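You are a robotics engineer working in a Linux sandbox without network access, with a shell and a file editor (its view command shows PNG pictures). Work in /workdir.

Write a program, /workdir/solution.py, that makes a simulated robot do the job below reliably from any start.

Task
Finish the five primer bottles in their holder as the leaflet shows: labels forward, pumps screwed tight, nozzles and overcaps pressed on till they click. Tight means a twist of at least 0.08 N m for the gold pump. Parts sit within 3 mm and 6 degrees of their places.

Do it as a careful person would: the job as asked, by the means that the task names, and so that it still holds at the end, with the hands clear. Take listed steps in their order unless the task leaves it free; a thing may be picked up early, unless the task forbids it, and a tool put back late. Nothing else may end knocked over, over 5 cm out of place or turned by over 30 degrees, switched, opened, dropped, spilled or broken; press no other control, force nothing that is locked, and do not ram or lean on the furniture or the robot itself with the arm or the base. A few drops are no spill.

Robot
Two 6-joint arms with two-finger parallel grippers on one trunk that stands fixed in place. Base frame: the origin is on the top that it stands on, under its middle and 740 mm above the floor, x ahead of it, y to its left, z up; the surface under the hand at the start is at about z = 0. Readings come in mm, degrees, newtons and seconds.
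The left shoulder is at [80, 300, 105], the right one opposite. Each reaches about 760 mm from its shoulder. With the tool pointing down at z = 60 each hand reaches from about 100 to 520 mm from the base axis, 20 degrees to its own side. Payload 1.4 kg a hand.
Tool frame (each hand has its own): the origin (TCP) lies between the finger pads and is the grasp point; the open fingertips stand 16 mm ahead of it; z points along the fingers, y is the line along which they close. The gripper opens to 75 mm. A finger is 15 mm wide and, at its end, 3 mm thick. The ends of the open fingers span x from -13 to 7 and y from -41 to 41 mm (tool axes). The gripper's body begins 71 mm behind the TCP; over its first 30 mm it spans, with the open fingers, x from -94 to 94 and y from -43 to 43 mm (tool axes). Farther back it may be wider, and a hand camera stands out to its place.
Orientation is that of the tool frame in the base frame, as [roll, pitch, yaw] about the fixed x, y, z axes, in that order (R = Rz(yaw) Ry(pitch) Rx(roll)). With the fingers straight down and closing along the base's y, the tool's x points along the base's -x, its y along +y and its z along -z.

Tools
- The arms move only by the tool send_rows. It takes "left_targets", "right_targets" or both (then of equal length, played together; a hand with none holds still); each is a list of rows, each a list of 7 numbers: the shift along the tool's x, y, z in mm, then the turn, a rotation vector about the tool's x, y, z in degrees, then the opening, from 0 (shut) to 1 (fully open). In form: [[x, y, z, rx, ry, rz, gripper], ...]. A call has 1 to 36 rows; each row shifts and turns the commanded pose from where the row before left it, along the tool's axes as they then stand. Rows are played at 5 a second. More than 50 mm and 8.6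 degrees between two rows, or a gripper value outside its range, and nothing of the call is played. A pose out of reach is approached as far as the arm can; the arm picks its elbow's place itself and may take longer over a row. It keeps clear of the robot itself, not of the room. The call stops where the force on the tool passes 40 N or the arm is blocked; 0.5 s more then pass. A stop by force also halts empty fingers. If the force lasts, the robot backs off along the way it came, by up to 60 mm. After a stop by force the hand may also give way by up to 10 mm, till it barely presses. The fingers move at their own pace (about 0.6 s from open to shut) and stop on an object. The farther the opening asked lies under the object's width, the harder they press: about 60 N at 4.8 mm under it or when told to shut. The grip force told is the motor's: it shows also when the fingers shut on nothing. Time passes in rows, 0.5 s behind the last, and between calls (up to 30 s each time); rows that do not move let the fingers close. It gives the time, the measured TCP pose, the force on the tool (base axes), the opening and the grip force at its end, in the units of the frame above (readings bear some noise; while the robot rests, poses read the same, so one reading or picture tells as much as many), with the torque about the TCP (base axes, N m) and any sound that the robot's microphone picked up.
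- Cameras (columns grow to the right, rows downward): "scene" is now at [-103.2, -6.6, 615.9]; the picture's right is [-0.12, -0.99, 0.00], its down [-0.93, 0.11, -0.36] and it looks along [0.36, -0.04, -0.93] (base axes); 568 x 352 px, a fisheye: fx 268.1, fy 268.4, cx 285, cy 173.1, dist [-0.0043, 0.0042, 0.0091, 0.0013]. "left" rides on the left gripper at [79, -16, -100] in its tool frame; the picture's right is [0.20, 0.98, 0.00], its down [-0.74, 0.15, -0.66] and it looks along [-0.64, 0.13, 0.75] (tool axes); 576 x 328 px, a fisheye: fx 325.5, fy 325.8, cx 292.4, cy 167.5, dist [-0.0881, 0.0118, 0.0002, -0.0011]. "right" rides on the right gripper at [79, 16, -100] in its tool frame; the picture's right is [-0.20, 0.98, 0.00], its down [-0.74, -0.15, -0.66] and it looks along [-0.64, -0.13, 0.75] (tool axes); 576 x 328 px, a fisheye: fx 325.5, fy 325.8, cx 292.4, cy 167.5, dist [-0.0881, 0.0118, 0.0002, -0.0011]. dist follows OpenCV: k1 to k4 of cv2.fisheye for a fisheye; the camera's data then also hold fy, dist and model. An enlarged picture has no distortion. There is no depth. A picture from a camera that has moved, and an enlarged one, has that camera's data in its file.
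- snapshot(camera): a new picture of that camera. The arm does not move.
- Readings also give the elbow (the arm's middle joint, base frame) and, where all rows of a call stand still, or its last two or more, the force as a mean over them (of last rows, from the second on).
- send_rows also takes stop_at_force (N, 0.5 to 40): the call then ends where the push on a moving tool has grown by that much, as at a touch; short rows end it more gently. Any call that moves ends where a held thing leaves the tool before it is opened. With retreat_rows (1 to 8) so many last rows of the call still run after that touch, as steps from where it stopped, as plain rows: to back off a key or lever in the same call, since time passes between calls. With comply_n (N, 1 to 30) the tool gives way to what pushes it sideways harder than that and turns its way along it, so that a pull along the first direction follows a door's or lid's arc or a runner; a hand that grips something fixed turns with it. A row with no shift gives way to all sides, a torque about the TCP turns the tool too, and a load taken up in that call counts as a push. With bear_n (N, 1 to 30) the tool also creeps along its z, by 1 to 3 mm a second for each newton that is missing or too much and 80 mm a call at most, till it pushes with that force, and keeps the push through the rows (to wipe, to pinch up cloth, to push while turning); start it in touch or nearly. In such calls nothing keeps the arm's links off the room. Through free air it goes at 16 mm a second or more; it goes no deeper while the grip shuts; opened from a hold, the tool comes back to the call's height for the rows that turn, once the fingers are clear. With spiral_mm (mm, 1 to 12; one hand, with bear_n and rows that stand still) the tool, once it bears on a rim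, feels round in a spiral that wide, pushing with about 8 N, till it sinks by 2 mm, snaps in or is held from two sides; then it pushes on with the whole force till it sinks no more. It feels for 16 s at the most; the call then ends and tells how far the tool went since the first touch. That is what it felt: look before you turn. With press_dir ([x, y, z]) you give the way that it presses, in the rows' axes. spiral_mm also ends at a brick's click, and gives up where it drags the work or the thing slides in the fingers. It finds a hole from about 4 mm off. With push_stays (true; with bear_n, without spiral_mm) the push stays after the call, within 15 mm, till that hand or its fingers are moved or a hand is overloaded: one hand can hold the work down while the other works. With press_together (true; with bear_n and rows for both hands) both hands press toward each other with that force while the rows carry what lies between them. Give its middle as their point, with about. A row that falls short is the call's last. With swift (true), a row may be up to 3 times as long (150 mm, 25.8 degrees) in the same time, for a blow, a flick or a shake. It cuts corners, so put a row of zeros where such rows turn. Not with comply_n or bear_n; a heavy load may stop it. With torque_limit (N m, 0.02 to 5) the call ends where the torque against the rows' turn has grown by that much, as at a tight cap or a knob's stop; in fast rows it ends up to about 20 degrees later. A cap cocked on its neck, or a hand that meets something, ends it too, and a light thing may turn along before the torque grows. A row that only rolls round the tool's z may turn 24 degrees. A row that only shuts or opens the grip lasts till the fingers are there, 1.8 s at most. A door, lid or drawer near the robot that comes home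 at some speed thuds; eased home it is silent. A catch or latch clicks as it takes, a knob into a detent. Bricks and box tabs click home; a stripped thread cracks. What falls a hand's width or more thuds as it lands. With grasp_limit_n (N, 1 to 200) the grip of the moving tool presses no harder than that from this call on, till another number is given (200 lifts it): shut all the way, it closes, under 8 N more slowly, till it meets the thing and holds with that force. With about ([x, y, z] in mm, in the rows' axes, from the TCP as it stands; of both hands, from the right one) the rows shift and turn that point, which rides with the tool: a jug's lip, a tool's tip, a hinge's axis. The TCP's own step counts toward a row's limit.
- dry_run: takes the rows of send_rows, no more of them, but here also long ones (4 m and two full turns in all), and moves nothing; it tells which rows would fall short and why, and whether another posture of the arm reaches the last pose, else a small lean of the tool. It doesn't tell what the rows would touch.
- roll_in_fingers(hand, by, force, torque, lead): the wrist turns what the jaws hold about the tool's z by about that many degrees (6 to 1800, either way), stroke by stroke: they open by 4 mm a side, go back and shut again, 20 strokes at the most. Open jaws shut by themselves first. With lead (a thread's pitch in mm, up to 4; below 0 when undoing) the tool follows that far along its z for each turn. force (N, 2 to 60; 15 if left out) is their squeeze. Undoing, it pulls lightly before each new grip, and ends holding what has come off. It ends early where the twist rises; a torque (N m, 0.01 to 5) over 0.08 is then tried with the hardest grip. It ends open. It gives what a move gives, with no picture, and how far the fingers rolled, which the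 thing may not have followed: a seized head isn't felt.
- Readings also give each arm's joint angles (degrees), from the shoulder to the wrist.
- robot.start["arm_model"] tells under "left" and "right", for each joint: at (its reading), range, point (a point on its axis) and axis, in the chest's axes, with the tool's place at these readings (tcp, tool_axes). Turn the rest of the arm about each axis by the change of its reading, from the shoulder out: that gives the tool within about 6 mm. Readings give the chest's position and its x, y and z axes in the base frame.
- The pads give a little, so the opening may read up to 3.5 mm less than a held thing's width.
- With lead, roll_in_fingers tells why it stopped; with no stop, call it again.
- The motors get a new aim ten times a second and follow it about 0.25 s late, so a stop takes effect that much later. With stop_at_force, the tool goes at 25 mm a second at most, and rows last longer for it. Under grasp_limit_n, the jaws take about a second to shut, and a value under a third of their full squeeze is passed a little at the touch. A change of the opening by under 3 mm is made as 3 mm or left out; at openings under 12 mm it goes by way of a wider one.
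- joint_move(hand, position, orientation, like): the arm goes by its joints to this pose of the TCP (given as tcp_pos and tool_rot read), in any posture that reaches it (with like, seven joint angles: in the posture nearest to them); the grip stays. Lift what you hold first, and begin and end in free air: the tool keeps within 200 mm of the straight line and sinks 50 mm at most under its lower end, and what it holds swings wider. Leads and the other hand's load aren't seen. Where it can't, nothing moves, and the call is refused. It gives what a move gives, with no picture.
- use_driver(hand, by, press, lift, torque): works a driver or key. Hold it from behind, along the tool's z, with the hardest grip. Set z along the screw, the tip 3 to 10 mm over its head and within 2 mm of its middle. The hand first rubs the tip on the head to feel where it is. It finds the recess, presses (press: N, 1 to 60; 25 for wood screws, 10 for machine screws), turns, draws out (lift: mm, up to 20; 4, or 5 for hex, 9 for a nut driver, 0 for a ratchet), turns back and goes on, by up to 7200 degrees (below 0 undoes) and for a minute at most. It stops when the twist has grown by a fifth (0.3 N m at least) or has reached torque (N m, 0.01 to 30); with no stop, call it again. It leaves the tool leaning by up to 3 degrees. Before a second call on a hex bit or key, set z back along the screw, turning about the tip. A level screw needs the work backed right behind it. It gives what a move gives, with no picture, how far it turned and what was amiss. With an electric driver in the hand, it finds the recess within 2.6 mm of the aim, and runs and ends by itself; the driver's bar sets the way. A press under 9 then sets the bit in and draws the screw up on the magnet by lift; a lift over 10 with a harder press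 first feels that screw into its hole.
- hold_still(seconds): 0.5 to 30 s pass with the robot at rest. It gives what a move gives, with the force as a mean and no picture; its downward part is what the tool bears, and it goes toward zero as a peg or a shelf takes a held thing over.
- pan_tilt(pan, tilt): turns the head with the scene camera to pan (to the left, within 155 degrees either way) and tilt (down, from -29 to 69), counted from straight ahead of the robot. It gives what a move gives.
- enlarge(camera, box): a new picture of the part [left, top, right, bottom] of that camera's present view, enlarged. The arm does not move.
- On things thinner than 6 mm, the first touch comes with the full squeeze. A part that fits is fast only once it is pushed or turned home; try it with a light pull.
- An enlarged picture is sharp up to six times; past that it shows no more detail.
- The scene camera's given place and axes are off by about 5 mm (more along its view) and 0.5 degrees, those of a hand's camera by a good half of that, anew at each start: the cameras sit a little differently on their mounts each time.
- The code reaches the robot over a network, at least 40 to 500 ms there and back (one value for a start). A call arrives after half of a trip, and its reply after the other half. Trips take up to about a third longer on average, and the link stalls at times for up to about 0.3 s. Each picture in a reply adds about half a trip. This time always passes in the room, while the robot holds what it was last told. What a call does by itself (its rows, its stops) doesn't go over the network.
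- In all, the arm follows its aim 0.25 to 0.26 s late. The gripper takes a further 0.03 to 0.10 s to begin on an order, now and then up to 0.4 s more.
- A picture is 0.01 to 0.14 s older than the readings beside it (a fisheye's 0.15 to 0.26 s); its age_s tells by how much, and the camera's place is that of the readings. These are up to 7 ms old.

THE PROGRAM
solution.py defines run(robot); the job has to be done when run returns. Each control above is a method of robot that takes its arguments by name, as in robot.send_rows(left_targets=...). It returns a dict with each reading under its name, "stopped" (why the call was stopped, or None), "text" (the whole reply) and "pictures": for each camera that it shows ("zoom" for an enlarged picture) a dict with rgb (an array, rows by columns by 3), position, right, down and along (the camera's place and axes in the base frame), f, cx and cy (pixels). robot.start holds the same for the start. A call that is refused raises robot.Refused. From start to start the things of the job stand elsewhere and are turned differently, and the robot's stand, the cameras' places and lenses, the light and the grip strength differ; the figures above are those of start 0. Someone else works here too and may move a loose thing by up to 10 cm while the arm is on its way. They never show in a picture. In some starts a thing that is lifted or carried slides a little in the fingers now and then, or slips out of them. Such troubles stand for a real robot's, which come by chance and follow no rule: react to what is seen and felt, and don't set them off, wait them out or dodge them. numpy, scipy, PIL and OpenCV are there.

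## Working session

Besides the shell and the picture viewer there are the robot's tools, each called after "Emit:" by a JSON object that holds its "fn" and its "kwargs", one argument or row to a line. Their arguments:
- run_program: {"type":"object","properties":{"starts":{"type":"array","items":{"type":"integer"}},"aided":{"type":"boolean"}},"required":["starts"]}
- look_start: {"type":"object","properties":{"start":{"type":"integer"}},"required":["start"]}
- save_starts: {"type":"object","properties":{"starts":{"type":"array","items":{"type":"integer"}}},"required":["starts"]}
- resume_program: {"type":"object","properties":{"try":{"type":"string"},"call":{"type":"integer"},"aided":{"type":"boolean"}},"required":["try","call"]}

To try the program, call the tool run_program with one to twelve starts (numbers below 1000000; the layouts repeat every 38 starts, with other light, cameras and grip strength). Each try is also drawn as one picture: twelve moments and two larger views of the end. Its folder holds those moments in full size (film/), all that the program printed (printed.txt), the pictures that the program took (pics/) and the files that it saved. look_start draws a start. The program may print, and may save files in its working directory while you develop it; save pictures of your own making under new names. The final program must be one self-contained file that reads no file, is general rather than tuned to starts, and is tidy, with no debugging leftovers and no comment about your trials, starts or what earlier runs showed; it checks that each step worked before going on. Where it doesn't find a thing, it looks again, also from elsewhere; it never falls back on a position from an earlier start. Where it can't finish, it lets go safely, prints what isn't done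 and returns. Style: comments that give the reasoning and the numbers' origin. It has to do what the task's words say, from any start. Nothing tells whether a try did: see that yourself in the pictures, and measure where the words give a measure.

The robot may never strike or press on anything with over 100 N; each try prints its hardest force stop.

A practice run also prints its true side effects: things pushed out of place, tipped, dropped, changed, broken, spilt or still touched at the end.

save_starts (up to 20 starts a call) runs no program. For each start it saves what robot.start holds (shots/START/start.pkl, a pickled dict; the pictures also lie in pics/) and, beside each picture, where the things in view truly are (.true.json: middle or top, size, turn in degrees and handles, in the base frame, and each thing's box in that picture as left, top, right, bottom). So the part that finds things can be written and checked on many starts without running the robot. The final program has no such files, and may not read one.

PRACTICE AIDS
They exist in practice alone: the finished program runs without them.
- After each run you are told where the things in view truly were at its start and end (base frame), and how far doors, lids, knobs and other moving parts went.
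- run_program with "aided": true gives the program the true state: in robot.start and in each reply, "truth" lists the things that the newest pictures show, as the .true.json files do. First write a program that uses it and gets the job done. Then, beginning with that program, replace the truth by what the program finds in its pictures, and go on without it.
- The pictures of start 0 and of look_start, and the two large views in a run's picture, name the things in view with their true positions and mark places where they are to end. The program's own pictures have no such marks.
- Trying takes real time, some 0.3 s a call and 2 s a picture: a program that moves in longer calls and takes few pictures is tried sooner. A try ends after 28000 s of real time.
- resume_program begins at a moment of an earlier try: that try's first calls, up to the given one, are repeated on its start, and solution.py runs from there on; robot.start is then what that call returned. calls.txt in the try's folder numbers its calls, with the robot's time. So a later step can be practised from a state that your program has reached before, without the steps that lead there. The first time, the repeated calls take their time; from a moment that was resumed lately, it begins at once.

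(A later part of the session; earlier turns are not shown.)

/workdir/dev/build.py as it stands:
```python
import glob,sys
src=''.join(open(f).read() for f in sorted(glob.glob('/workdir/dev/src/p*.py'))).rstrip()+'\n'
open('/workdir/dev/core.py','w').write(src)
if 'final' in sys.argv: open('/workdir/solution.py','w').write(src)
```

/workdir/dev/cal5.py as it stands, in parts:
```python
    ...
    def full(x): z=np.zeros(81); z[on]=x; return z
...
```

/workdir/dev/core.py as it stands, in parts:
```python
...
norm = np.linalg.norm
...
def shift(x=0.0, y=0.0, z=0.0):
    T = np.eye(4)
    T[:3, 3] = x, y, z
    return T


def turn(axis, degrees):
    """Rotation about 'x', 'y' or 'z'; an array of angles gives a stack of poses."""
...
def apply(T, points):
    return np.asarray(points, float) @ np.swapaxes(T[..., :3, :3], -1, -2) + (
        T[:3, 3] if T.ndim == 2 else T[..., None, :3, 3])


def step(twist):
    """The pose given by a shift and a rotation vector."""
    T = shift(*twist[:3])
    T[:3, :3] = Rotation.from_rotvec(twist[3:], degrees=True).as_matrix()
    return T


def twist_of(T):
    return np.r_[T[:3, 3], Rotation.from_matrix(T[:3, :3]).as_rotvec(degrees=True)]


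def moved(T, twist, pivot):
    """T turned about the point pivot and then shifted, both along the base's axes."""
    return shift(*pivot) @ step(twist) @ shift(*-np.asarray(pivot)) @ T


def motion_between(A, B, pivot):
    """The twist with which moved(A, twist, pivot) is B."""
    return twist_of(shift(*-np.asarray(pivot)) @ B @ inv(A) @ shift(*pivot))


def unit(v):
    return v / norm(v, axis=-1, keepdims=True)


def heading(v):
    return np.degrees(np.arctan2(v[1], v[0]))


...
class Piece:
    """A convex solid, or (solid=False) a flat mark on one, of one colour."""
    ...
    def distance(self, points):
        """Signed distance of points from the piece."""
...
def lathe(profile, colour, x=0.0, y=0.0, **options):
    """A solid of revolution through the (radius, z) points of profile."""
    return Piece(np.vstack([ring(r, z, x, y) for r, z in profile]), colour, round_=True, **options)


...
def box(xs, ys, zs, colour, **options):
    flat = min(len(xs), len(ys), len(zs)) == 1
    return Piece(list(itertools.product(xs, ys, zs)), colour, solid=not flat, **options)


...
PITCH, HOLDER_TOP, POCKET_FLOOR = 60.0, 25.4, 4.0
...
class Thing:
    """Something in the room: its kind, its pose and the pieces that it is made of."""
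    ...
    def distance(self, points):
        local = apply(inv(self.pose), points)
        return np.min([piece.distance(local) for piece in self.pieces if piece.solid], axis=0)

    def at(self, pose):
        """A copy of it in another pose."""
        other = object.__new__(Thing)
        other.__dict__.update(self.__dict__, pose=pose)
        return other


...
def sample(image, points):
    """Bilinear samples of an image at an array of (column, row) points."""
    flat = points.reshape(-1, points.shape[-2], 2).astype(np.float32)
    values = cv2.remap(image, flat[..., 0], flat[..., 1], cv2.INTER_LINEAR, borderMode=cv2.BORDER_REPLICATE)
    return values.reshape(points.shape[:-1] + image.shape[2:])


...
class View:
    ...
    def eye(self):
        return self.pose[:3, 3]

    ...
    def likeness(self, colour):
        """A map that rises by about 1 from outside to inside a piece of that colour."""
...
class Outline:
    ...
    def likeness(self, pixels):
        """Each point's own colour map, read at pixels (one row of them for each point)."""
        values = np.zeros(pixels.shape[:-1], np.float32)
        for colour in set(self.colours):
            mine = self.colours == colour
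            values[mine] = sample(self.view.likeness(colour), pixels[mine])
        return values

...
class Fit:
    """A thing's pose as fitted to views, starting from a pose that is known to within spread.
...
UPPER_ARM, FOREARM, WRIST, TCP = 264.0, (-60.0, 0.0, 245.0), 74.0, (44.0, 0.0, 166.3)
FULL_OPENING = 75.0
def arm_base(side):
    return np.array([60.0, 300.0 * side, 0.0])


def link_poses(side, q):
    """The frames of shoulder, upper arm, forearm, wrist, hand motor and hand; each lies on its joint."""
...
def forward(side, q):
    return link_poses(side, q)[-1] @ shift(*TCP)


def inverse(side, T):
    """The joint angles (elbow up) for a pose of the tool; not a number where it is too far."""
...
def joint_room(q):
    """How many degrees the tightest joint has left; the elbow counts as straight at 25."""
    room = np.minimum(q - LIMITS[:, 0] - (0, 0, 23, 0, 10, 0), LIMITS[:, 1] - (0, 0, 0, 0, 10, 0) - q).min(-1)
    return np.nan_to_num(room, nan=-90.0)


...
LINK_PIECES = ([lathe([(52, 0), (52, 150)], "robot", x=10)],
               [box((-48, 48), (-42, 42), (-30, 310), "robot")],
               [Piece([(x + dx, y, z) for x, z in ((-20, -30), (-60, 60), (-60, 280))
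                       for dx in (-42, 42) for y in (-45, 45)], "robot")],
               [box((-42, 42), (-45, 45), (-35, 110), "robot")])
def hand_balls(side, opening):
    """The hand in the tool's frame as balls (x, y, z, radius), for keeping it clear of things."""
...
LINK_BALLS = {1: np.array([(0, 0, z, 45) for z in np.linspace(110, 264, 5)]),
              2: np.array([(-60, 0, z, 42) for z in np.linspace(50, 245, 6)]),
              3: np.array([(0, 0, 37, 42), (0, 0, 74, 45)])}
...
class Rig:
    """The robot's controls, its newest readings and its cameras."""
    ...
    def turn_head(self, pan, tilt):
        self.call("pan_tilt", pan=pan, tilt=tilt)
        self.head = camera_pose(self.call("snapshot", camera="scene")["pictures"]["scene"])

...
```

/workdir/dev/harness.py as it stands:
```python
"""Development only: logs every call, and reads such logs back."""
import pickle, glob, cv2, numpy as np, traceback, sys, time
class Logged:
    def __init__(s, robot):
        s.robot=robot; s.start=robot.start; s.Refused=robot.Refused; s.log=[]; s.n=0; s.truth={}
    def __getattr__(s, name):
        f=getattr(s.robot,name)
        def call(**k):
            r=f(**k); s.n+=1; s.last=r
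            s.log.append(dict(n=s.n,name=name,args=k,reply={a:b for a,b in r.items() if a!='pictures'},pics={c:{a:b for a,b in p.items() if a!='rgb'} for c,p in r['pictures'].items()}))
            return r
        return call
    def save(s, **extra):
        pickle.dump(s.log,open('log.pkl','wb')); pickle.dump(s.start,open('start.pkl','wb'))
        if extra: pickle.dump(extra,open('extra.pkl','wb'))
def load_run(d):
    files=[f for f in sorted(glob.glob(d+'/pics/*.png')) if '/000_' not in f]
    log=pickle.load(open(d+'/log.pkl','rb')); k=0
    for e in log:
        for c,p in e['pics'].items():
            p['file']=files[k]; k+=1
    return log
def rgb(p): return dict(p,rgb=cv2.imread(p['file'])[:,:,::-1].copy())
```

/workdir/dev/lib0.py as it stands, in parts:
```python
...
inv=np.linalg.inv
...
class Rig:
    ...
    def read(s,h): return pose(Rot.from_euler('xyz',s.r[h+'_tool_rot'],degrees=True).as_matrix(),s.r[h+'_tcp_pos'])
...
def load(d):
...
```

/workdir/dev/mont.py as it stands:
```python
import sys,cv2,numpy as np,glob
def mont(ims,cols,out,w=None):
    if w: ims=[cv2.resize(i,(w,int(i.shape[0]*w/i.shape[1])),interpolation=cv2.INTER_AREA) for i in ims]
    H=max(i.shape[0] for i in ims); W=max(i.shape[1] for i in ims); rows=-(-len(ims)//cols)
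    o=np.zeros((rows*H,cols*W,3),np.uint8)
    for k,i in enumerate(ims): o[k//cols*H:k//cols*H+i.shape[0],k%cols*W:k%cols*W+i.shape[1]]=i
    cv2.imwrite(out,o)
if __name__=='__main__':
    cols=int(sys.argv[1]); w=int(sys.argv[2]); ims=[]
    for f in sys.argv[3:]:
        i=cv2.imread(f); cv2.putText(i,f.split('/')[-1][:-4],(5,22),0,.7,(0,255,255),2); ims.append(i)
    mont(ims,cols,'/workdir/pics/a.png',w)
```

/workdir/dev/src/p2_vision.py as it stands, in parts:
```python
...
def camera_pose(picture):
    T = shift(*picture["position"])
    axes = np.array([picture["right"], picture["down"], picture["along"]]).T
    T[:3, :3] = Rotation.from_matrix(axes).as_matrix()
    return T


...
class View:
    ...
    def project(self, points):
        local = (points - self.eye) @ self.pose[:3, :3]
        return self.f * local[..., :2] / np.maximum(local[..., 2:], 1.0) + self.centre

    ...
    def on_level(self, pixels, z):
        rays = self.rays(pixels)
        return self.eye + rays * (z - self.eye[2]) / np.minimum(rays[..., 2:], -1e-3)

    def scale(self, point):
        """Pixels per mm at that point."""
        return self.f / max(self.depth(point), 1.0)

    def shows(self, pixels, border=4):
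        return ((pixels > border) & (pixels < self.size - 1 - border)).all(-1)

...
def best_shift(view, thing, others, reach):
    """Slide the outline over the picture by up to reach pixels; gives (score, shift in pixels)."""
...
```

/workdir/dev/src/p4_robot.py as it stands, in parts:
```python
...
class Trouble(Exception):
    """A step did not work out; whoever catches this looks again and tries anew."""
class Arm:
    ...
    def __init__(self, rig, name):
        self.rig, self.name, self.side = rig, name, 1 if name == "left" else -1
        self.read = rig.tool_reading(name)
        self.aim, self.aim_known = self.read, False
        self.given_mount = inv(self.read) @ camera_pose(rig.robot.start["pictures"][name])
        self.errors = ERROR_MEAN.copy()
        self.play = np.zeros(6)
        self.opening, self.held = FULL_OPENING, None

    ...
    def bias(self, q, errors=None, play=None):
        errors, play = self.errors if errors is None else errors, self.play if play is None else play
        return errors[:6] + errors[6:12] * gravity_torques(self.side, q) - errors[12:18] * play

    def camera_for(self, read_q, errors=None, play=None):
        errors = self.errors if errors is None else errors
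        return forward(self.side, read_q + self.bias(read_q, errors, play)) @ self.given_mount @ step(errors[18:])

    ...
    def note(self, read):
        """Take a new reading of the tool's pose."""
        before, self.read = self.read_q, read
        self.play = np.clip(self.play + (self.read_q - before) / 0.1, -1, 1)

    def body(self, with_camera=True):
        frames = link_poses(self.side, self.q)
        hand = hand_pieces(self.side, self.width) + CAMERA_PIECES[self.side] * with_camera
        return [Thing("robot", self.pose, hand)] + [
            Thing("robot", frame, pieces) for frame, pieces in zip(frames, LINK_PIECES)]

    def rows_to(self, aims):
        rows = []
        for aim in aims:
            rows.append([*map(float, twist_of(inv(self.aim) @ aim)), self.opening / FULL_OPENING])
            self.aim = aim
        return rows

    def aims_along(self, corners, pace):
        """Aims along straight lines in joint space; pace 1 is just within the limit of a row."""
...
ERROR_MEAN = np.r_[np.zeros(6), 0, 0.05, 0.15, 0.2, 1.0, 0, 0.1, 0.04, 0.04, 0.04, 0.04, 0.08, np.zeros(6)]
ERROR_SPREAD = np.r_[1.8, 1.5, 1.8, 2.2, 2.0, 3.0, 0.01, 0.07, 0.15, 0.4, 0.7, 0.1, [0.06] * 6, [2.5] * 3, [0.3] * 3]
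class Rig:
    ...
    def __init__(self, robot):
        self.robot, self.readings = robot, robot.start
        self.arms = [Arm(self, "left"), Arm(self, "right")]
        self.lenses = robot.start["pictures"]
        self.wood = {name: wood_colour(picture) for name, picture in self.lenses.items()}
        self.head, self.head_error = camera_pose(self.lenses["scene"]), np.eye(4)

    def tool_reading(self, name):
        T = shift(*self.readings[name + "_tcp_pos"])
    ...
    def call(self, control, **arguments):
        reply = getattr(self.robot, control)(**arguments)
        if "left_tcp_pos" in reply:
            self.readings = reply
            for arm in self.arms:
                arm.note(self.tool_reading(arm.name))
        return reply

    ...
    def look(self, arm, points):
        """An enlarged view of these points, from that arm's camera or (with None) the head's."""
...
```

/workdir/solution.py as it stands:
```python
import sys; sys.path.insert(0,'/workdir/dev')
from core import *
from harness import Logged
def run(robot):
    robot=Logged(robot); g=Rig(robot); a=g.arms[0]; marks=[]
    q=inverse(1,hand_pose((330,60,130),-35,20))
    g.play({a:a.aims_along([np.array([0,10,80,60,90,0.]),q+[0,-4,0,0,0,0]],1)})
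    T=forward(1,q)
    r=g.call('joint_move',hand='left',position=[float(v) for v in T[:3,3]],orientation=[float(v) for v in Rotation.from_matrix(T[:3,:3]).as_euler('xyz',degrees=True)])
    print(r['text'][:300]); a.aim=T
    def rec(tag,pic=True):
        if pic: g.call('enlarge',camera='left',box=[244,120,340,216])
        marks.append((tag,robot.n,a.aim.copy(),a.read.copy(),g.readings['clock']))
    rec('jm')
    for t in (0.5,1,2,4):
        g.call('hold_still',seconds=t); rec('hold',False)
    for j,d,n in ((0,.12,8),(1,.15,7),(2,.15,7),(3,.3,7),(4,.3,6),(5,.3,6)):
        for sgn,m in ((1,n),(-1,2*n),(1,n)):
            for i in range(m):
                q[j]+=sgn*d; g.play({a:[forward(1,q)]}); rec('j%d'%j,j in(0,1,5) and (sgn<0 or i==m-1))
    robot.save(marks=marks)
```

```bash
cd /workdir/dev; python3 - <<'E'
p='src/p4_robot.py'
s=open(p).read()
s=s.replace('''        self.play = np.zeros(6)
''','''        self.play, self.motors = np.zeros(6), self.read_q
''')
s=s.replace('''        before, self.read = self.read_q, read
        self.play = np.clip(self.play + (self.read_q - before) / 0.1, -1, 1)
''','''        self.read = read
        self.motors_at(self.read_q)

    def motors_at(self, q):
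        self.play = np.clip(self.play + (q - self.motors) / np.maximum(self.errors[12:18], 0.03), -1, 1)
        self.motors = q
''')
s=s.replace('''            self.aim = aim
        return rows
''','''            self.aim, q = aim, inverse(self.side, aim)
            self.motors_at(np.clip(self.motors, q - 0.5, q + 0.5))  # friction lets them lag so much
        return rows
''')
s=s.replace('''        self.head, self.head_error = camera_pose(self.lenses["scene"]), np.eye(4)
''','''        self.head, self.head_error = camera_pose(self.lenses["scene"]), np.eye(4)
        self.things = []  # all that is known to stand on the bench
''')
open(p,'w').write(s)
E
cat > src/p5_motion.py <<'E'


# ======================================================================================
# Keeping clear, and getting about
# ======================================================================================

PARKED = np.array([-10, -45, 95, 40, 90, 0.0])  # drawn back and up, out of the head camera's view
OVER_PARTS = 95.0                               # no loose part stands as high as this
FAR = 45.0                                      # gaps wider than this are all the same


def gaps(centres, radii, things):
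    """For each set of balls, its least distance from things (FAR at most)."""
    least = np.full(centres.shape[:-1], FAR)
    radii = np.broadcast_to(radii, least.shape)
    low, high = centres.reshape(-1, 3).min(0), centres.reshape(-1, 3).max(0)
    for thing in things:
        reach = thing.radius + FAR
        if norm(thing.middle - np.clip(thing.middle, low, high)) < reach + radii.max():
            near = ((centres - thing.middle) ** 2).sum(-1) < (reach + radii) ** 2
            if near.any():
                least[near] = np.minimum(least[near], thing.distance(centres[near]) - radii[near])
    return least.min(-1)


def clearance(arm, q, opening, held=None, floor=0.0, without=()):
    """How far the arm, and what it holds, stays from everything at each of the joint angles q."""
    frames = link_poses(arm.side, q)
    balls = hand_balls(arm.side, opening)
    if held is not None:
        corners = held.corners()[::3]
        balls = np.vstack([balls, np.c_[corners, np.zeros(len(corners))]])
    hand = apply(frames[-1] @ shift(*TCP), balls[:, :3])
    centres = np.concatenate([hand] + [apply(frames[k], each[:, :3]) for k, each in LINK_BALLS.items()], -2)
    radii = np.concatenate([balls[:, 3]] + [each[:, 3] for each in LINK_BALLS.values()])
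    things = [thing for thing in arm.rig.things if thing not in without]
    things += [part for other in arm.rig.arms if other is not arm for part in other.body()]
    own = [(LINK_PIECES[k][0].distance(apply(inv(frames[k]), hand)) - balls[:, 3]).min(-1) + 8 for k in (0, 1)]
    return np.min([gaps(centres, radii, things), (centres[..., 2] - radii).min(-1) - floor, *own], axis=0)


def reachable(arm, T):
    """Joint angles for T, with the hand tipped outward as far as its wrist needs for that."""
    out = heading(T[:3, 3] - arm_base(arm.side))
    tips = turn("z", out) @ turn("y", -np.arange(0, 90, 1.0)) @ turn("z", -out)
    q = inverse(arm.side, shift(*T[:3, 3]) @ tips @ shift(*-T[:3, 3]) @ T)
    possible = joint_room(q - arm.errors[:6]) > 1
    return q[possible.argmax()] if possible.any() else None


def route(arm, goal, margin):
    """Corners of a clear way in joint space: straight if it can be, else over raised postures."""
    def raised(q, share):
        return q + share * (np.r_[q[0], -15, 75, 70, 90, q[5]] - q)

    start, dice = arm.q, np.random.default_rng(0)
    ways = [[]] + [way for share in (0.2, 0.4, 0.7, 1.0) for way in (
        [raised((start + goal) / 2, share)], [raised(start, share), raised(goal, share)])]
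    ways += [[raised(q, dice.uniform(0.2, 1.1)) + dice.normal(0, (15, 12, 12, 12, 20, 20)) for q in (start, goal)]
             for _ in range(60)]
    for way in ways:
        corners = np.array([start, *way, goal])
        if way and joint_room(corners[1:-1] - arm.errors[:6]).min() < 1:
            continue
        path = np.vstack([np.linspace(a, b, int(abs(b - a).max() / 2.5) + 2) for a, b in zip(corners, corners[1:])])
        tips = forward(arm.side, path)[:, :3, 3]
        run = np.r_[0, np.cumsum(norm(np.diff(tips, axis=0), axis=1))]

        def keeps(gap, wanted, slope):
            # Next to its ends the way may be as tight as these are, and has to open up from there.
            ends = np.minimum(gap[0] + slope * run, gap[-1] + slope * (run[-1] - run))
            return (gap >= np.minimum(wanted, ends - 2)).all()

        if keeps(tips[:, 2] - 16, OVER_PARTS, 0.6) and keeps(clearance(arm, path, arm.opening, arm.held), margin, 0.15):
            return corners[1:]
    raise Trouble(f"no clear way for the {arm.name} arm")


def follow(arm, corners, pace=1.0, rest=0, **options):
    """Go through these true joint angles, then stand still for rest rows."""
    aims = arm.aims_along([q - arm.bias(q) for q in corners], pace)
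    return arm.rig.play({arm: aims + aims[-1:] * rest}, **options)


def find_aim(arm):
    """Rows count from the commanded pose, which is not told; a joint move of no length fixes it."""
    if not arm.aim_known:
        angles = Rotation.from_matrix(arm.read[:3, :3]).as_euler("xyz", degrees=True)
        arm.aim = arm.read
        try:
            reply = arm.rig.call("joint_move", hand=arm.name, position=arm.read[:3, 3].tolist(),
                                 orientation=angles.tolist())
            arm.aim_known = not reply["stopped"]
        except arm.rig.robot.Refused:
            pass


def travel(arm, goal, margin=22.0):
    """Go to these joint angles through free air."""
    find_aim(arm)
    if follow(arm, route(arm, goal, margin), rest=1)["stopped"]:
        raise Trouble(f"the {arm.name} arm was stopped on its way")
E
cat > src/p6_calibration.py <<'E'


# ======================================================================================
# Calibration: where the links and cameras truly are, from views of the bolted holder and rack
# ======================================================================================

def flat_pose(x, y, yaw):
    return shift(x, y) @ turn("z", yaw)


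def locate(view, thing, others, reach, twists=(0.0,)):
    """Slide a thing, at its height, by up to reach mm to where it matches the view best."""
    best_score, best_pose = -1.0, thing.pose
    for twist in twists:
        turned = thing.at(moved(thing.pose, (0, 0, 0, 0, 0, twist), thing.middle))
        score, pixels = best_shift(view, turned, others, reach * view.scale(thing.middle))
        if score > best_score:
            middle = view.on_level(view.project(thing.middle) + pixels, thing.middle[2])
            best_score, best_pose = score, shift(*middle - thing.middle) @ turned.pose
    return best_pose


class Calibration:
    """One least-squares fit of both arms' errors, the head camera's mount and the marks' places."""

    def __init__(self, rig, marks):
        self.rig, self.marks, self.sightings = rig, marks, []
        places = [twist_of(mark.pose)[[0, 1, 5]] for mark in marks]
        self.mean = np.concatenate([ERROR_MEAN, ERROR_MEAN, np.zeros(6), *places])
        self.spread = np.concatenate([ERROR_SPREAD, ERROR_SPREAD, (3, 3, 6, 0.4, 0.4, 0.4)] + [(15, 15, 3)] * len(marks))
        self.values, self.covariance = self.mean.copy(), np.diag(self.spread ** 2)

    def columns(self, arm, mark):
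        """Which of the values bear on that camera's view of that mark."""
        camera = np.arange(48, 54) if arm is None else np.arange(24) + 24 * self.rig.arms.index(arm)
        return np.r_[camera, np.arange(3) + 54 + 3 * self.marks.index(mark)]

    def model(self, arm, mark, view):
        """A function from the values to the twist by which the mark then seems displaced in the view."""
        if arm is None:
            given = view.pose @ inv(self.rig.head_error)
        else:
            read_q, play = arm.read_q, arm.play.copy()

        def seeming_pose(values):
            camera = given @ step(values[:6]) if arm is None else arm.camera_for(read_q, values[:-3], play)
            return then @ inv(camera) @ flat_pose(*values[-3:])

        then = view.pose.copy()
        return seeming_pose

    @staticmethod
    def slopes(seeming_pose, values, pose, pivot):
        miss = motion_between(pose, seeming_pose(values), pivot)
        nudged = [motion_between(pose, seeming_pose(values + d), pivot) for d in 0.01 * np.eye(len(values))]
        return miss, (np.array(nudged) - miss).T / 0.01

    def sight(self, arm, view):
        """Measure each mark that the view shows, and refit. Tells whether any was found."""
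        found = False
        for mark in self.marks:
            if view.shows(view.project(mark.pieces[0].corners @ mark.pose[:3, :3].T + mark.pose[:3, 3])).sum() < 3:
                continue
            columns, seeming_pose = self.columns(arm, mark), self.model(arm, mark, view)
            expected = mark.at(seeming_pose(self.values[columns]))
            _, slopes = self.slopes(seeming_pose, self.values[columns], expected.pose, mark.middle)
            doubt = np.sqrt(np.diag(slopes @ self.covariance[np.ix_(columns, columns)] @ slopes.T))
            twists = np.arange(-int(doubt[5]), int(doubt[5]) + 1) * 2.2
            others = [thing for thing in self.rig.things if thing is not mark]
            start = locate(view, expected, others, 3 + 3 * doubt[:3].max(), twists)
            fit = Fit([view], expected, others, 3 * doubt + (3, 3, 3, 1, 1, 1), reach=5 + doubt.max(), start=start)
            self.last = (mark.kind, fit, doubt, expected)
            if fit.score > 0.6 and fit.seen > 0.35:
                # Besides the fit's own doubt, a camera is 0.3 mm and 0.08 degrees off any model.
                lever = np.eye(6)
                lever[:3, 3:] = np.radians(np.cross(np.eye(3), fit.pivot - view.eye)).T
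                noise = fit.covariance + lever @ np.diag([0.3 ** 2] * 3 + [0.08 ** 2] * 3) @ lever.T
                self.sightings.append((columns, seeming_pose, fit.pose, fit.pivot, inv(np.linalg.cholesky(noise))))
                self.solve()
                found = True
        return found

    def solve(self, rounds=2):
        for round_ in range(rounds):
            normal = np.diag(self.spread ** -2.0)
            pull = normal @ (self.mean - self.values)
            for columns, seeming_pose, pose, pivot, whiten in self.sightings:
                miss, slopes = self.slopes(seeming_pose, self.values[columns], pose, pivot)
                miss, slopes = whiten @ miss, whiten @ slopes
                weight = 1 / (1 + miss @ miss / 60) if round_ else 1.0  # a false match must not count
                normal[np.ix_(columns, columns)] += weight * slopes.T @ slopes
                pull[columns] -= weight * slopes.T @ miss
            self.covariance = inv(normal)
            self.values = self.values + self.covariance @ pull
        for k, arm in enumerate(self.rig.arms):
            arm.errors = self.values[24 * k:24 * k + 24]
        self.rig.head_error = step(self.values[48:54])
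        for k, mark in enumerate(self.marks):
            mark.pose = flat_pose(*self.values[54 + 3 * k:57 + 3 * k])

    def postures(self, arm):
        """Many postures, well above everything, in which the arm's camera faces one of the marks."""
        dice, count = np.random.default_rng(1), 3000
        targets = np.array([mark.middle for mark in self.marks])[dice.integers(len(self.marks), size=count)]
        q = dice.uniform((-60, -30, 50, 10, 50, -100), (110, 60, 140, 82, 130, 100), (count * 20, 6))
        cameras = forward(arm.side, q) @ arm.mount
        to_target = np.repeat(targets, 20, axis=0) - cameras[:, :3, 3]
        local = np.einsum("nij,ni->nj", cameras[:, :3, :3], unit(to_target))
        # The fingers fill the lower part of the picture, so the mark belongs above its middle.
        good = (abs(local[:, 0]) < 0.25) & (abs(local[:, 1] + 0.13) < 0.13) & (local[:, 2] > 0)
        good &= (norm(to_target, axis=1) < 460) & (unit(to_target)[:, 2] < -0.55)
        q, distances = q[good], norm(to_target[good], axis=1)
        clear = clearance(arm, q, FULL_OPENING, floor=OVER_PARTS - 20) > 40
        return q[clear], distances[clear]

    def run(self, arm, views=9):
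        """Look at the marks from postures as unlike as can be; at first from afar, as errors are large."""
        q, distances = self.postures(arm)
        unlikeness, used = distances - 2 * abs(q[:, 4:] - (90, 0)).sum(1), []
        for _ in range(views + 5):
            if len(used) == views:
                return
            best = unlikeness.argmax()
            unlikeness[norm(q - q[best], axis=1) < 20] = -np.inf
            try:
                travel(arm, q[best], margin=35.0)
            except Trouble:
                continue
            if self.sight(arm, self.rig.look(arm, np.vstack([mark.corners() for mark in self.marks]))):
                used.append(q[best])
                apart = norm((q[:, None] - used) * (1, 1.3, 1.3, 1, 1.2, 0.5), axis=2).min(1) - 0.12 * distances
                unlikeness = np.where(np.isinf(unlikeness), unlikeness, apart)
        if len(used) < 5:
            raise Trouble(f"the {arm.name} camera did not find the holder")
E
python3 build.py; python3 - <<'E'
import sys; sys.path.insert(0,'/workdir/dev')
from lib0 import load
for p in load('/workdir/runs/006_start0')[:6]: print(p['cam'],p['zoom'],p['rgb'].shape,p['f'],p['cx'],p['cy'])
import pickle
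for e in pickle.load(open('/workdir/runs/006_start0/log.pkl','rb'))[:12]:
    if e['name']=='enlarge': print(e['args'],{k:e['pics']['zoom'][k] for k in('f','cx','cy')})
for e in pickle.load(open('/workdir/runs/004_start0/log.pkl','rb')):
    if e['name']=='enlarge': print(e['args'],{k:e['pics']['zoom'][k] for k in('f','cx','cy')})
E
```

```text
scene False (352, 568, 3) 268.1 285.0 173.1
scene True (568, 568, 3) 1120.5 279.3 311.5
left False (328, 576, 3) 325.5 292.4 167.5
left False (328, 576, 3) 325.5 292.4 167.5
left False (328, 576, 3) 325.5 292.4 167.5
left False (328, 576, 3) 325.5 292.4 167.5
{'camera': 'scene', 'box': [221, 102, 351, 232]} {'f': 1120.5, 'cx': 279.3, 'cy': 311.5}Traceback (most recent call last):
  File "<stdin>", line 7, in <module>
FileNotFoundError: [Errno 2] No such file or directory: '/workdir/runs/004_start0/log.pkl'
```

```bash
cd /workdir/dev; cat > src/p7_survey.py <<'E'


# ======================================================================================
# Finding the bench's fittings
# ======================================================================================

def slab(xs, ys, zs):
    return box(xs, ys, zs, "other", traced=False)


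# What else stands on the bench, measured from the holder's middle, with a little to spare.
FITTINGS = [
    [Piece([(x + dx, y, z) for x, z in ((218, 0), (310, 340)) for dx in (0, 130) for y in (-215, 215)], "other")],
    [slab((-90, 150), (-720, -490), (0, 75)), slab((110, 420), (-900, -490), (0, 350))],  # tester stand
    [slab((425, 600), (-900, 700), (0, 900))], [slab((-600, 600), (620, 800), (0, 900))]]  # wall and shelves
POLE = [lathe([(52, 0), (52, 14)], "robot"),
        Piece([(x + dx, y, z) for x, z in ((0, 0), (-190, 600)) for dx in (-40, 40) for y in (-36, 36)], "robot")]


def top_view(views, colours, xs, ys, z):
    """How much each point of a grid at that height has one of these colours, in the view that says most."""
    points = np.stack([*np.meshgrid(xs, ys, indexing="ij"), np.full((len(xs), len(ys)), z)], -1)
    result = np.zeros(points.shape[:2], np.float32)
    for view in views:
        pixels = view.project(points)
        result = np.maximum(result, view.shows(pixels) * sum(sample(view.likeness(c), pixels) for c in colours))
    return result


def find_holder(views):
    """The holder is the slate bar of its size with none of that colour round it."""
    xs, ys = np.arange(120, 520, 2.0), np.arange(-560, 620, 2.0)
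    dark = top_view(views, ("slate", "black"), xs, ys, HOLDER_TOP - 3)
    inside, around = (cv2.boxFilter(dark, -1, size, normalize=False, borderType=cv2.BORDER_CONSTANT)
                      for size in ((151, 33), (171, 53)))
    i, j = np.unravel_index((2 * inside - around).argmax(), dark.shape)
    return Thing("holder", shift(xs[i], ys[j]))
E
python3 build.py; cat > ../solution.py <<'E'
import sys; sys.path.insert(0,'/workdir/dev')
from core import *
from harness import Logged
import time
np.set_printoptions(precision=1,suppress=True,linewidth=200)
def run(robot):
    robot=Logged(robot); g=Rig(robot); L,R=g.arms; views=[]
    for b in ([0,0,576,328],[100,100,400,200]):
        p=g.call('enlarge',camera='left',box=b)['pictures']['zoom']; print(b,p['rgb'].shape,p['f'],p['cx'],p['cy'])
    g.play({a:a.aims_along([PARKED],1) for a in g.arms})
    sq=np.array([(1,1,0),(1,-1,0),(-1,1,0),(-1,-1,0)])
    g.turn_head(0,58); v=g.look(None,np.array([300,50,0])+sq*(100,480,0))
    H=find_holder([v]); H.pose=Fit([v],H,[],[10,10,.01,.01,.01,3],reach=8).pose; print(twist_of(H.pose))
    K=Thing('rack',H.pose@shift(50,-239.5))
    g.things=[H,K,Thing('robot',np.eye(4),POLE)]+[Thing('other',H.pose,p) for p in FITTINGS]
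    cal=Calibration(g,[H]); log=open('log.txt','w')
    def say(tag):
        k,f,d,e=cal.last; print(tag,k,'%.2f %.2f'%(f.score,f.seen),'doubt',d,'off',motion_between(e.pose,f.pose,f.pivot),file=log,flush=True)
    for pan in (30,0,-30):
        g.turn_head(pan,58); v=g.look(None,np.vstack([H.corners(),K.corners()])); cal.sight(None,v); say(pan); views.append((None,robot.n,v.pose,None,None))
    old=cal.sight
    def sight(arm,v):
        t=time.process_time(); r=old(arm,v); say('%s %.1fs'%(arm.name,time.process_time()-t)); views.append((arm.name,robot.n,v.pose,arm.read_q,arm.play.copy())); return r
    cal.sight=sight
    try:
        for a in g.arms:
            cal.run(a,12); travel(a,PARKED)
    finally:
        robot.save(views=views,values=cal.values,wood=g.wood,mounts={a.name:a.given_mount for a in g.arms})
    print(cal.values[:24],cal.values[24:48],cal.values[48:],sep='\n',file=log,flush=True)
E
```

```text
(no output)
```

Emit:
{"fn": "run_program", "kwargs": {
  "starts": [0,1,7,15]
}}

```text
start 0: the program ran to its end; ended at 151 s after 67 calls; force stops 0; side effects: none; picture: runs/011_start0/film.png
truly, at the start (base frame, mm): green primer bottle middle [292.0, 362.0, 38.0], turned 12.0 degrees; yellow primer bottle middle [423.0, 209.0, 38.0], turned 169.0 degrees; orange primer bottle middle [285.0, 285.0, 38.0], turned 2.0 degrees; pink primer bottle middle [209.0, 177.0, 38.0], turned -145.0 degrees; purple primer bottle middle [417.0, -66.0, 38.0], turned 22.0 degrees; gold pump middle [429.0, -19.0, 13.0], turned 13.0 degrees; white nozzle middle [213.0, 310.0, 7.0], turned -11.0 degrees; round overcap middle [145.0, -9.0, 15.0], turned -153.0 degrees; gold pump middle [483.0, -159.0, 12.0], turned 132.0 degrees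; round overcap middle [172.0, -327.0, 15.0], turned -60.0 degrees; gold pump middle [150.0, -191.0, 12.0], turned 175.0 degrees; round overcap middle [317.0, -298.0, 15.0], turned -124.0 degrees; gold pump middle [529.0, -294.0, 12.0], turned -41.0 degrees; round overcap middle [238.0, -41.0, 15.0], turned -56.0 degrees; gold pump middle [240.0, -294.0, 12.0], turned -46.0 degrees; white nozzle middle [359.0, 227.0, 7.0], turned -113.0 degrees
truly, at the end (base frame, mm): green primer bottle middle [292.0, 362.0, 38.0], turned 12.0 degrees; yellow primer bottle middle [423.0, 209.0, 38.0], turned 169.0 degrees; orange primer bottle middle [285.0, 285.0, 38.0], turned 2.0 degrees; pink primer bottle middle [209.0, 177.0, 38.0], turned -145.0 degrees; purple primer bottle middle [417.0, -66.0, 38.0], turned 22.0 degrees; gold pump middle [429.0, -19.0, 13.0], turned 13.0 degrees; white nozzle middle [213.0, 310.0, 7.0], turned -11.0 degrees; round overcap middle [145.0, -9.0, 15.0], turned -153.0 degrees; gold pump middle [483.0, -159.0, 12.0], turned 132.0 degrees; white nozzle middle [230.0, 103.0, 7.0], turned -93.0 degrees; round overcap middle [172.0, -327.0, 15.0], turned -60.0 degrees; gold pump middle [150.0, -191.0, 12.0], turned 175.0 degrees; round overcap middle [317.0, -298.0, 15.0], turned -124.0 degrees; gold pump middle [529.0, -294.0, 12.0], turned -41.0 degrees; white nozzle middle [155.0, 161.0, 7.0], turned 89.0 degrees; round overcap middle [238.0, -41.0, 15.0], turned -56.0 degrees
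[0, 0, 576, 328] (576, 576, 3) 134.3 287.8 287.8
[100, 100, 400, 200] (576, 576, 3) 538.3 385.3 323.5
[299.7  -4.7   0.   -0.    0.   -0.2]
/workdir/dev/core.py:1002: UserWarning: Gimbal lock detected. Setting third angle to zero since it is not possible to uniquely determine all angles.
  travel(arm, q[best], margin=35.0)

start 1: the program ran to its end; ended at 127 s after 67 calls; force stops 0; side effects: none; picture: runs/011_start1/film.png
truly, at the start (base frame, mm): green primer bottle middle [385.0, 267.0, 38.0], turned 159.0 degrees; yellow primer bottle middle [457.0, 328.0, 38.0], turned -82.0 degrees; orange primer bottle middle [425.0, 185.0, 38.0], turned -35.0 degrees; pink primer bottle middle [93.0, 152.0, 38.0], turned 128.0 degrees; purple primer bottle middle [476.0, 42.0, 38.0], turned 66.0 degrees; gold pump middle [454.0, -131.0, 12.0], turned 80.0 degrees; round overcap middle [308.0, -248.0, 15.0], turned 113.0 degrees; gold pump middle [260.0, -140.0, 13.0], turned -40.0 degrees; round overcap middle [250.0, -298.0, 15.0], turned 162.0 degrees; gold pump middle [530.0, -260.0, 12.0], turned 83.0 degrees; white nozzle middle [280.0, 313.0, 7.0], turned -40.0 degrees; round overcap middle [426.0, -77.0, 15.0], turned 116.0 degrees; gold pump middle [386.0, 83.0, 12.0], turned -161.0 degrees; round overcap middle [421.0, -6.0, 15.0], turned -169.0 degrees; gold pump middle [168.0, -94.0, 12.0], turned -75.0 degrees; white nozzle middle [370.0, 173.0, 7.0], turned 48.0 degrees
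truly, at the end (base frame, mm): green primer bottle middle [385.0, 267.0, 38.0], turned 159.0 degrees; yellow primer bottle middle [457.0, 328.0, 38.0], turned -82.0 degrees; orange primer bottle middle [425.0, 185.0, 38.0], turned -35.0 degrees; pink primer bottle middle [93.0, 152.0, 38.0], turned 128.0 degrees; purple primer bottle middle [476.0, 42.0, 38.0], turned 66.0 degrees; gold pump middle [454.0, -131.0, 12.0], turned 80.0 degrees; round overcap middle [308.0, -248.0, 15.0], turned 113.0 degrees; gold pump middle [260.0, -140.0, 13.0], turned -40.0 degrees; white nozzle middle [68.0, -62.0, 7.0], turned -91.0 degrees; round overcap middle [250.0, -298.0, 15.0], turned 162.0 degrees; gold pump middle [530.0, -260.0, 12.0], turned 83.0 degrees; white nozzle middle [280.0, 313.0, 7.0], turned -40.0 degrees; round overcap middle [426.0, -77.0, 15.0], turned 116.0 degrees; gold pump middle [386.0, 83.0, 12.0], turned -161.0 degrees; white nozzle middle [212.0, 131.0, 7.0], turned 156.0 degrees; round overcap middle [421.0, -6.0, 15.0], turned -169.0 degrees
[0, 0, 576, 328] (576, 576, 3) 134.3 287.8 287.8
[100, 100, 400, 200] (576, 576, 3) 538.3 385.3 323.5
[302.9  38.5  -0.   -0.    0.    0.1]

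start 7: the program ran to its end; ended at 135 s after 67 calls; force stops 0; side effects: none; picture: runs/011_start7/film.png
truly, at the start (base frame, mm): green primer bottle middle [347.0, 123.0, 38.0], turned -89.0 degrees; yellow primer bottle middle [432.0, -91.0, 38.0], turned -117.0 degrees; orange primer bottle middle [144.0, 83.0, 38.0], turned -33.0 degrees; pink primer bottle middle [273.0, 233.0, 38.0], turned -41.0 degrees; purple primer bottle middle [429.0, 61.0, 38.0], turned -149.0 degrees; gold pump middle [398.0, -410.0, 12.0], turned 17.0 degrees; round overcap middle [218.0, -170.0, 15.0], turned 94.0 degrees; gold pump middle [191.0, -394.0, 12.0], turned -26.0 degrees; round overcap middle [283.0, -372.0, 15.0], turned -150.0 degrees; gold pump middle [498.0, -406.0, 12.0], turned 7.0 degrees; white nozzle middle [380.0, 73.0, 7.0], turned -94.0 degrees; round overcap middle [375.0, -86.0, 15.0], turned -97.0 degrees; gold pump middle [130.0, -136.0, 12.0], turned 104.0 degrees; white nozzle middle [313.0, -163.0, 7.0], turned 106.0 degrees; round overcap middle [512.0, -234.0, 15.0], turned 106.0 degrees; gold pump middle [303.0, -115.0, 12.0], turned -179.0 degrees
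truly, at the end (base frame, mm): green primer bottle middle [347.0, 123.0, 38.0], turned -89.0 degrees; yellow primer bottle middle [432.0, -91.0, 38.0], turned -117.0 degrees; orange primer bottle middle [144.0, 83.0, 38.0], turned -33.0 degrees; pink primer bottle middle [273.0, 233.0, 38.0], turned -41.0 degrees; purple primer bottle middle [429.0, 61.0, 38.0], turned -149.0 degrees; gold pump middle [398.0, -410.0, 12.0], turned 17.0 degrees; round overcap middle [218.0, -170.0, 15.0], turned 94.0 degrees; gold pump middle [191.0, -394.0, 12.0], turned -26.0 degrees; white nozzle middle [147.0, -35.0, 7.0], turned 118.0 degrees; round overcap middle [283.0, -372.0, 15.0], turned -150.0 degrees; gold pump middle [498.0, -406.0, 12.0], turned 7.0 degrees; white nozzle middle [380.0, 73.0, 7.0], turned -94.0 degrees; round overcap middle [375.0, -86.0, 15.0], turned -97.0 degrees; gold pump middle [130.0, -136.0, 12.0], turned 104.0 degrees; round overcap middle [512.0, -234.0, 15.0], turned 106.0 degrees; gold pump middle [303.0, -115.0, 12.0], turned -179.0 degrees
[0, 0, 576, 328] (576, 576, 3) 134.3 287.8 287.8
[100, 100, 400, 200] (576, 576, 3) 538.3 385.3 323.5
[259.2   8.5   0.    0.   -0.   -0.4]
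/workdir/dev/core.py:1002: UserWarning: Gimbal lock detected. Setting third angle to zero since it is not possible to uniquely determine all angles.
  travel(arm, q[best], margin=35.0)

start 15: the program ran to its end; ended at 169 s after 68 calls; force stops 0; side effects: none; picture: runs/011_start15/film.png
truly, at the start (base frame, mm): green primer bottle middle [109.0, -104.0, 38.0], turned 76.0 degrees; yellow primer bottle middle [465.0, -118.0, 38.0], turned -176.0 degrees; orange primer bottle middle [281.0, 75.0, 38.0], turned 129.0 degrees; pink primer bottle middle [168.0, -64.0, 38.0], turned 149.0 degrees; purple primer bottle middle [378.0, 122.0, 38.0], turned 133.0 degrees; white nozzle middle [363.0, -10.0, 7.0], turned -35.0 degrees; round overcap middle [357.0, -274.0, 15.0], turned 98.0 degrees; gold pump middle [193.0, -336.0, 12.0], turned -61.0 degrees; white nozzle middle [380.0, -330.0, 7.0], turned -110.0 degrees; round overcap middle [156.0, -201.0, 15.0], turned 162.0 degrees; gold pump middle [244.0, -391.0, 12.0], turned -118.0 degrees; white nozzle middle [499.0, -249.0, 7.0], turned -95.0 degrees; round overcap middle [173.0, -515.0, 15.0], turned -76.0 degrees; gold pump middle [182.0, -246.0, 12.0], turned 132.0 degrees; round overcap middle [456.0, -298.0, 15.0], turned 124.0 degrees; gold pump middle [390.0, -166.0, 12.0], turned 163.0 degrees
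truly, at the end (base frame, mm): green primer bottle middle [109.0, -104.0, 38.0], turned 76.0 degrees; yellow primer bottle middle [465.0, -118.0, 38.0], turned -176.0 degrees; orange primer bottle middle [281.0, 75.0, 38.0], turned 129.0 degrees; pink primer bottle middle [168.0, -64.0, 38.0], turned 149.0 degrees; purple primer bottle middle [378.0, 122.0, 38.0], turned 133.0 degrees; gold pump middle [157.0, -376.0, 12.0], turned 122.0 degrees; white nozzle middle [363.0, -10.0, 7.0], turned -35.0 degrees; round overcap middle [357.0, -274.0, 15.0], turned 98.0 degrees; gold pump middle [193.0, -336.0, 12.0], turned -61.0 degrees; white nozzle middle [380.0, -330.0, 7.0], turned -110.0 degrees; round overcap middle [156.0, -201.0, 15.0], turned 162.0 degrees; gold pump middle [244.0, -391.0, 12.0], turned -118.0 degrees; round overcap middle [173.0, -515.0, 15.0], turned -76.0 degrees; gold pump middle [182.0, -246.0, 12.0], turned 132.0 degrees; white nozzle middle [180.0, -293.0, 7.0], turned 42.0 degrees; round overcap middle [456.0, -298.0, 15.0], turned 124.0 degrees
[0, 0, 576, 328] (576, 576, 3) 134.3 287.8 287.8
[100, 100, 400, 200] (576, 576, 3) 538.3 385.3 323.5
[ 294.  -190.    -0.     0.     0.    -0.2]
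```

```bash
cd /workdir; wc -l dev/src/*; cut -c1-170 runs/011_start15/log.txt; for s in 0 1 7; do tail -3 runs/011_start$s/log.txt; awk '{printf "%s ", $4}' runs/011_start$s/log.txt; echo; done
```

```text
   12 dev/src/p0_head.py
  203 dev/src/p1_geometry.py
  282 dev/src/p2_vision.py
  121 dev/src/p3_kinematics.py
  156 dev/src/p4_robot.py
  102 dev/src/p5_motion.py
  134 dev/src/p6_calibration.py
   37 dev/src/p7_survey.py
 1047 total
30 holder 0.99 0.96 doubt [16.1 16.2  6.2  0.4  0.4  3. ] off [ 0.6 -4.1 -9.2  0.5 -0.2  0.2]
0 holder 0.99 0.97 doubt [2.1 2.9 2.4 0.3 0.3 0.2] off [ 1.1  3.1  0.6  0.1 -0.7  0.1]
-30 holder 0.99 0.97 doubt [1.8 2.1 1.8 0.2 0.2 0.1] off [ 1.1  1.3 -0.1  0.  -0.7  0.1]
left 0.1s holder 0.94 0.77 doubt [22.8 21.7 25.   3.3  2.3  3.4] off [  1.4 -16.5  10.3  -2.6   0.5   2.1]
left 0.1s holder 0.98 0.83 doubt [5.9 3.3 4.4 0.7 0.6 0.3] off [ 4.8 -0.7 -1.6 -0.4  0.6  0.1]
left 0.1s holder 0.95 0.96 doubt [1.3 1.5 3.2 0.3 0.3 0.1] off [-0.7  2.9 -6.8  0.4 -0.3  0.4]
left 0.1s holder 1.00 0.92 doubt [1.  1.9 1.2 0.2 0.4 0.1] off [-1.   0.4  2.5 -0.1 -0.2 -0. ]
left 0.2s holder 0.94 0.93 doubt [1.  1.2 1.1 0.2 0.2 0.1] off [ 3.   1.8 -0.7  0.2 -0.6  0.4]
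left 0.2s holder 0.98 0.96 doubt [0.7 0.6 0.5 0.1 0.2 0.1] off [ 2.  -0.5  0.7 -0.1 -0.4  0.1]
left 0.2s holder 0.88 0.91 doubt [0.6 0.5 0.6 0.1 0.2 0.1] off [-1.3  0.2  0.5 -0.1 -0.2 -0.1]
left 0.2s holder 0.93 0.81 doubt [0.8 1.1 1.1 0.2 0.2 0.1] off [ 1.  -0.9  1.7 -0.1  1.3  0.1]
left 0.2s holder 0.95 0.74 doubt [0.6 0.6 0.5 0.1 0.1 0.1] off [-0.2 -1.7  1.2 -0.2  0.9  0. ]
left 0.3s holder 0.91 0.62 doubt [0.5 0.3 0.7 0.1 0.1 0.1] off [-1.1  0.2  0.7  0.1  1.   0.1]
left 0.3s holder 0.98 0.94 doubt [0.3 0.4 0.5 0.1 0.1 0.1] off [ 0.5 -0.4  0.5 -0.1  0.7  0.1]
left 0.3s holder 0.94 0.91 doubt [0.4 0.3 0.3 0.1 0.1 0.1] off [ 0.3 -0.2  1.   0.3  0.2  0.1]
right 0.4s holder 0.98 0.94 doubt [17.8 17.2 13.   2.6  2.9  3.5] off [ -6.2   0.3 -10.5  -0.8   3.3   2.8]
right 0.4s holder 0.97 0.95 doubt [4.5 6.5 3.2 0.7 0.8 0.3] off [ 8.2 -8.8  0.2  0.1  1.2  0.1]
right 0.4s holder 0.86 0.90 doubt [2.7 2.3 1.8 0.5 0.6 0.1] off [-2.8  2.7  0.1 -0.8  1.6 -0. ]
right 0.4s holder 0.97 0.79 doubt [0.8 1.3 1.  0.2 0.3 0.1] off [-0.2  0.1 -0.1 -0.2  0.1 -0.1]
right 0.4s holder 0.97 0.62 doubt [1.3 0.5 0.7 0.1 0.2 0.1] off [-0.6  1.  -0.2 -0.2  1.   0. ]
right 0.4s holder 0.98 0.82 doubt [0.8 0.8 0.8 0.1 0.2 0.1] off [ 0.1 -0.5  0.5 -0.3 -0.6 -0. ]
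right 0.5s holder 0.99 0.91 doubt [0.7 0.7 0.6 0.2 0.2 0.1] off [-0.5  0.1  0.2 -0.   0.5  0.2]
right 0.5s holder 1.00 0.87 doubt [0.4 0.4 0.3 0.1 0.1 0.1] off [ 0.3 -0.7  0.6 -0.1 -0.  -0. ]
right 0.5s holder 0.93 0.71 doubt [0.6 0.4 0.4 0.1 0.1 0.1] off [-0.7  1.3  0.4 -0.2  0.9  0.2]
right 0.5s holder 1.00 0.76 doubt [0.3 0.3 0.3 0.1 0.2 0.1] off [ 0.2 -0.4  0.  -0.  -0.6 -0.2]
right 0.5s holder 1.00 0.86 doubt [0.4 0.5 0.3 0.1 0.1 0.1] off [-0.6  0.3  0.2 -0.  -0.1  0.1]
right 0.5s holder 1.00 0.76 doubt [0.4 0.4 0.3 0.1 0.1 0. ] off [ 0.4 -0.3  0.2  0.1 -0.6 -0.1]
[-1.5  0.1  0.6  2.2 -0.2 -2.8  0.   0.   0.   0.2  0.8  0.   0.1  0.  -0.   0.   0.   0.1  2.6 -1.3 -0.2 -0.3  0.3  0.2]
[ 1.9 -0.5  0.1 -1.9  1.8  3.3  0.   0.   0.1  0.2  0.4 -0.   0.1  0.   0.   0.   0.   0.1 -2.4  3.6 -0.8  0.  -0.1  0.1]
[   1.5   -5.1   -1.6   -0.     0.    -1.2  304.6 -193.9    1.2]
[ 0.3 -0.4  0.1  1.4 -0.2  0.3  0.   0.   0.   0.4  0.9 -0.   0.1  0.   0.  -0.  -0.   0.1  1.7 -1.7 -3.9 -0.1  0.2  0.1]
[-0.8 -0.5  0.2  2.9  0.2  0.2  0.   0.1  0.   0.4  1.5  0.   0.1  0.   0.   0.1  0.1  0.1  2.1  0.9  1.6 -0.1 -0.  -0.1]
[ -1.1   1.4  -2.9  -0.2  -0.1   0.3 293.3  -2.3  -0.5]
0.96 0.97 0.97 0.96 0.89 0.99 0.99 0.97 0.99 0.96 0.96 0.98 0.99 0.99 0.89 0.97 0.87 0.97 0.98 0.89 0.91 0.95 0.98 0.99 0.97 0.98 0.95 0.1 2.9 -2.9 
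[ 1.2 -0.8  0.3 -3.7 -0.6  2.8  0.   0.1  0.   0.2  0.3  0.   0.1  0.   0.   0.   0.1  0.2 -3.2  1.4  0.6  0.1 -0.1  0. ]
[-2.7 -1.   1.   0.3 -1.6 -0.1  0.   0.1  0.1  0.3  1.3  0.   0.1  0.   0.1  0.1  0.   0.1 -0.2 -4.6 -2.6 -0.1 -0.1 -0.1]
[ -3.1  -2.6  -1.8   0.    0.1   1.5 307.5  40.1  -1.8]
0.97 0.96 0.97 0.93 0.97 1.00 1.00 0.97 0.93 1.00 1.00 1.00 0.97 0.98 0.99 0.95 0.90 0.74 0.96 0.91 0.95 0.97 0.93 0.98 0.93 0.95 0.93 0.3 0.3 -1.8 
[ 1.5 -0.7 -0.2 -4.2  0.1  2.6  0.   0.1  0.1  0.1  0.6  0.   0.1  0.   0.1 -0.   0.   0.1 -0.9  0.8  4.6  0.1  0.1  0.1]
[-2.  -0.1 -0.3  0.3 -1.5  0.5  0.   0.   0.1  0.3  1.  -0.   0.1  0.   0.   0.   0.   0.1  0.1 -1.4  1.9 -0.1 -0.1 -0.1]
[  2.1  -3.4   0.3  -0.4   0.8   0.7 257.6  -3.3  -1.4]
0.96 0.97 0.96 0.97 0.98 0.96 0.88 0.98 0.98 0.97 0.96 0.96 0.98 1.00 0.96 0.97 0.96 0.94 0.93 0.97 0.97 0.95 0.99 0.90 0.98 0.99 0.98 -0.2 0.3 0.3 
```

```bash
cd /workdir; python3 dev/mont.py 5 380 $(ls runs/011_start15/pics/*zoom*.png | sed -n '1,2p;4p;7,18p')
```

```text
(no output)
```

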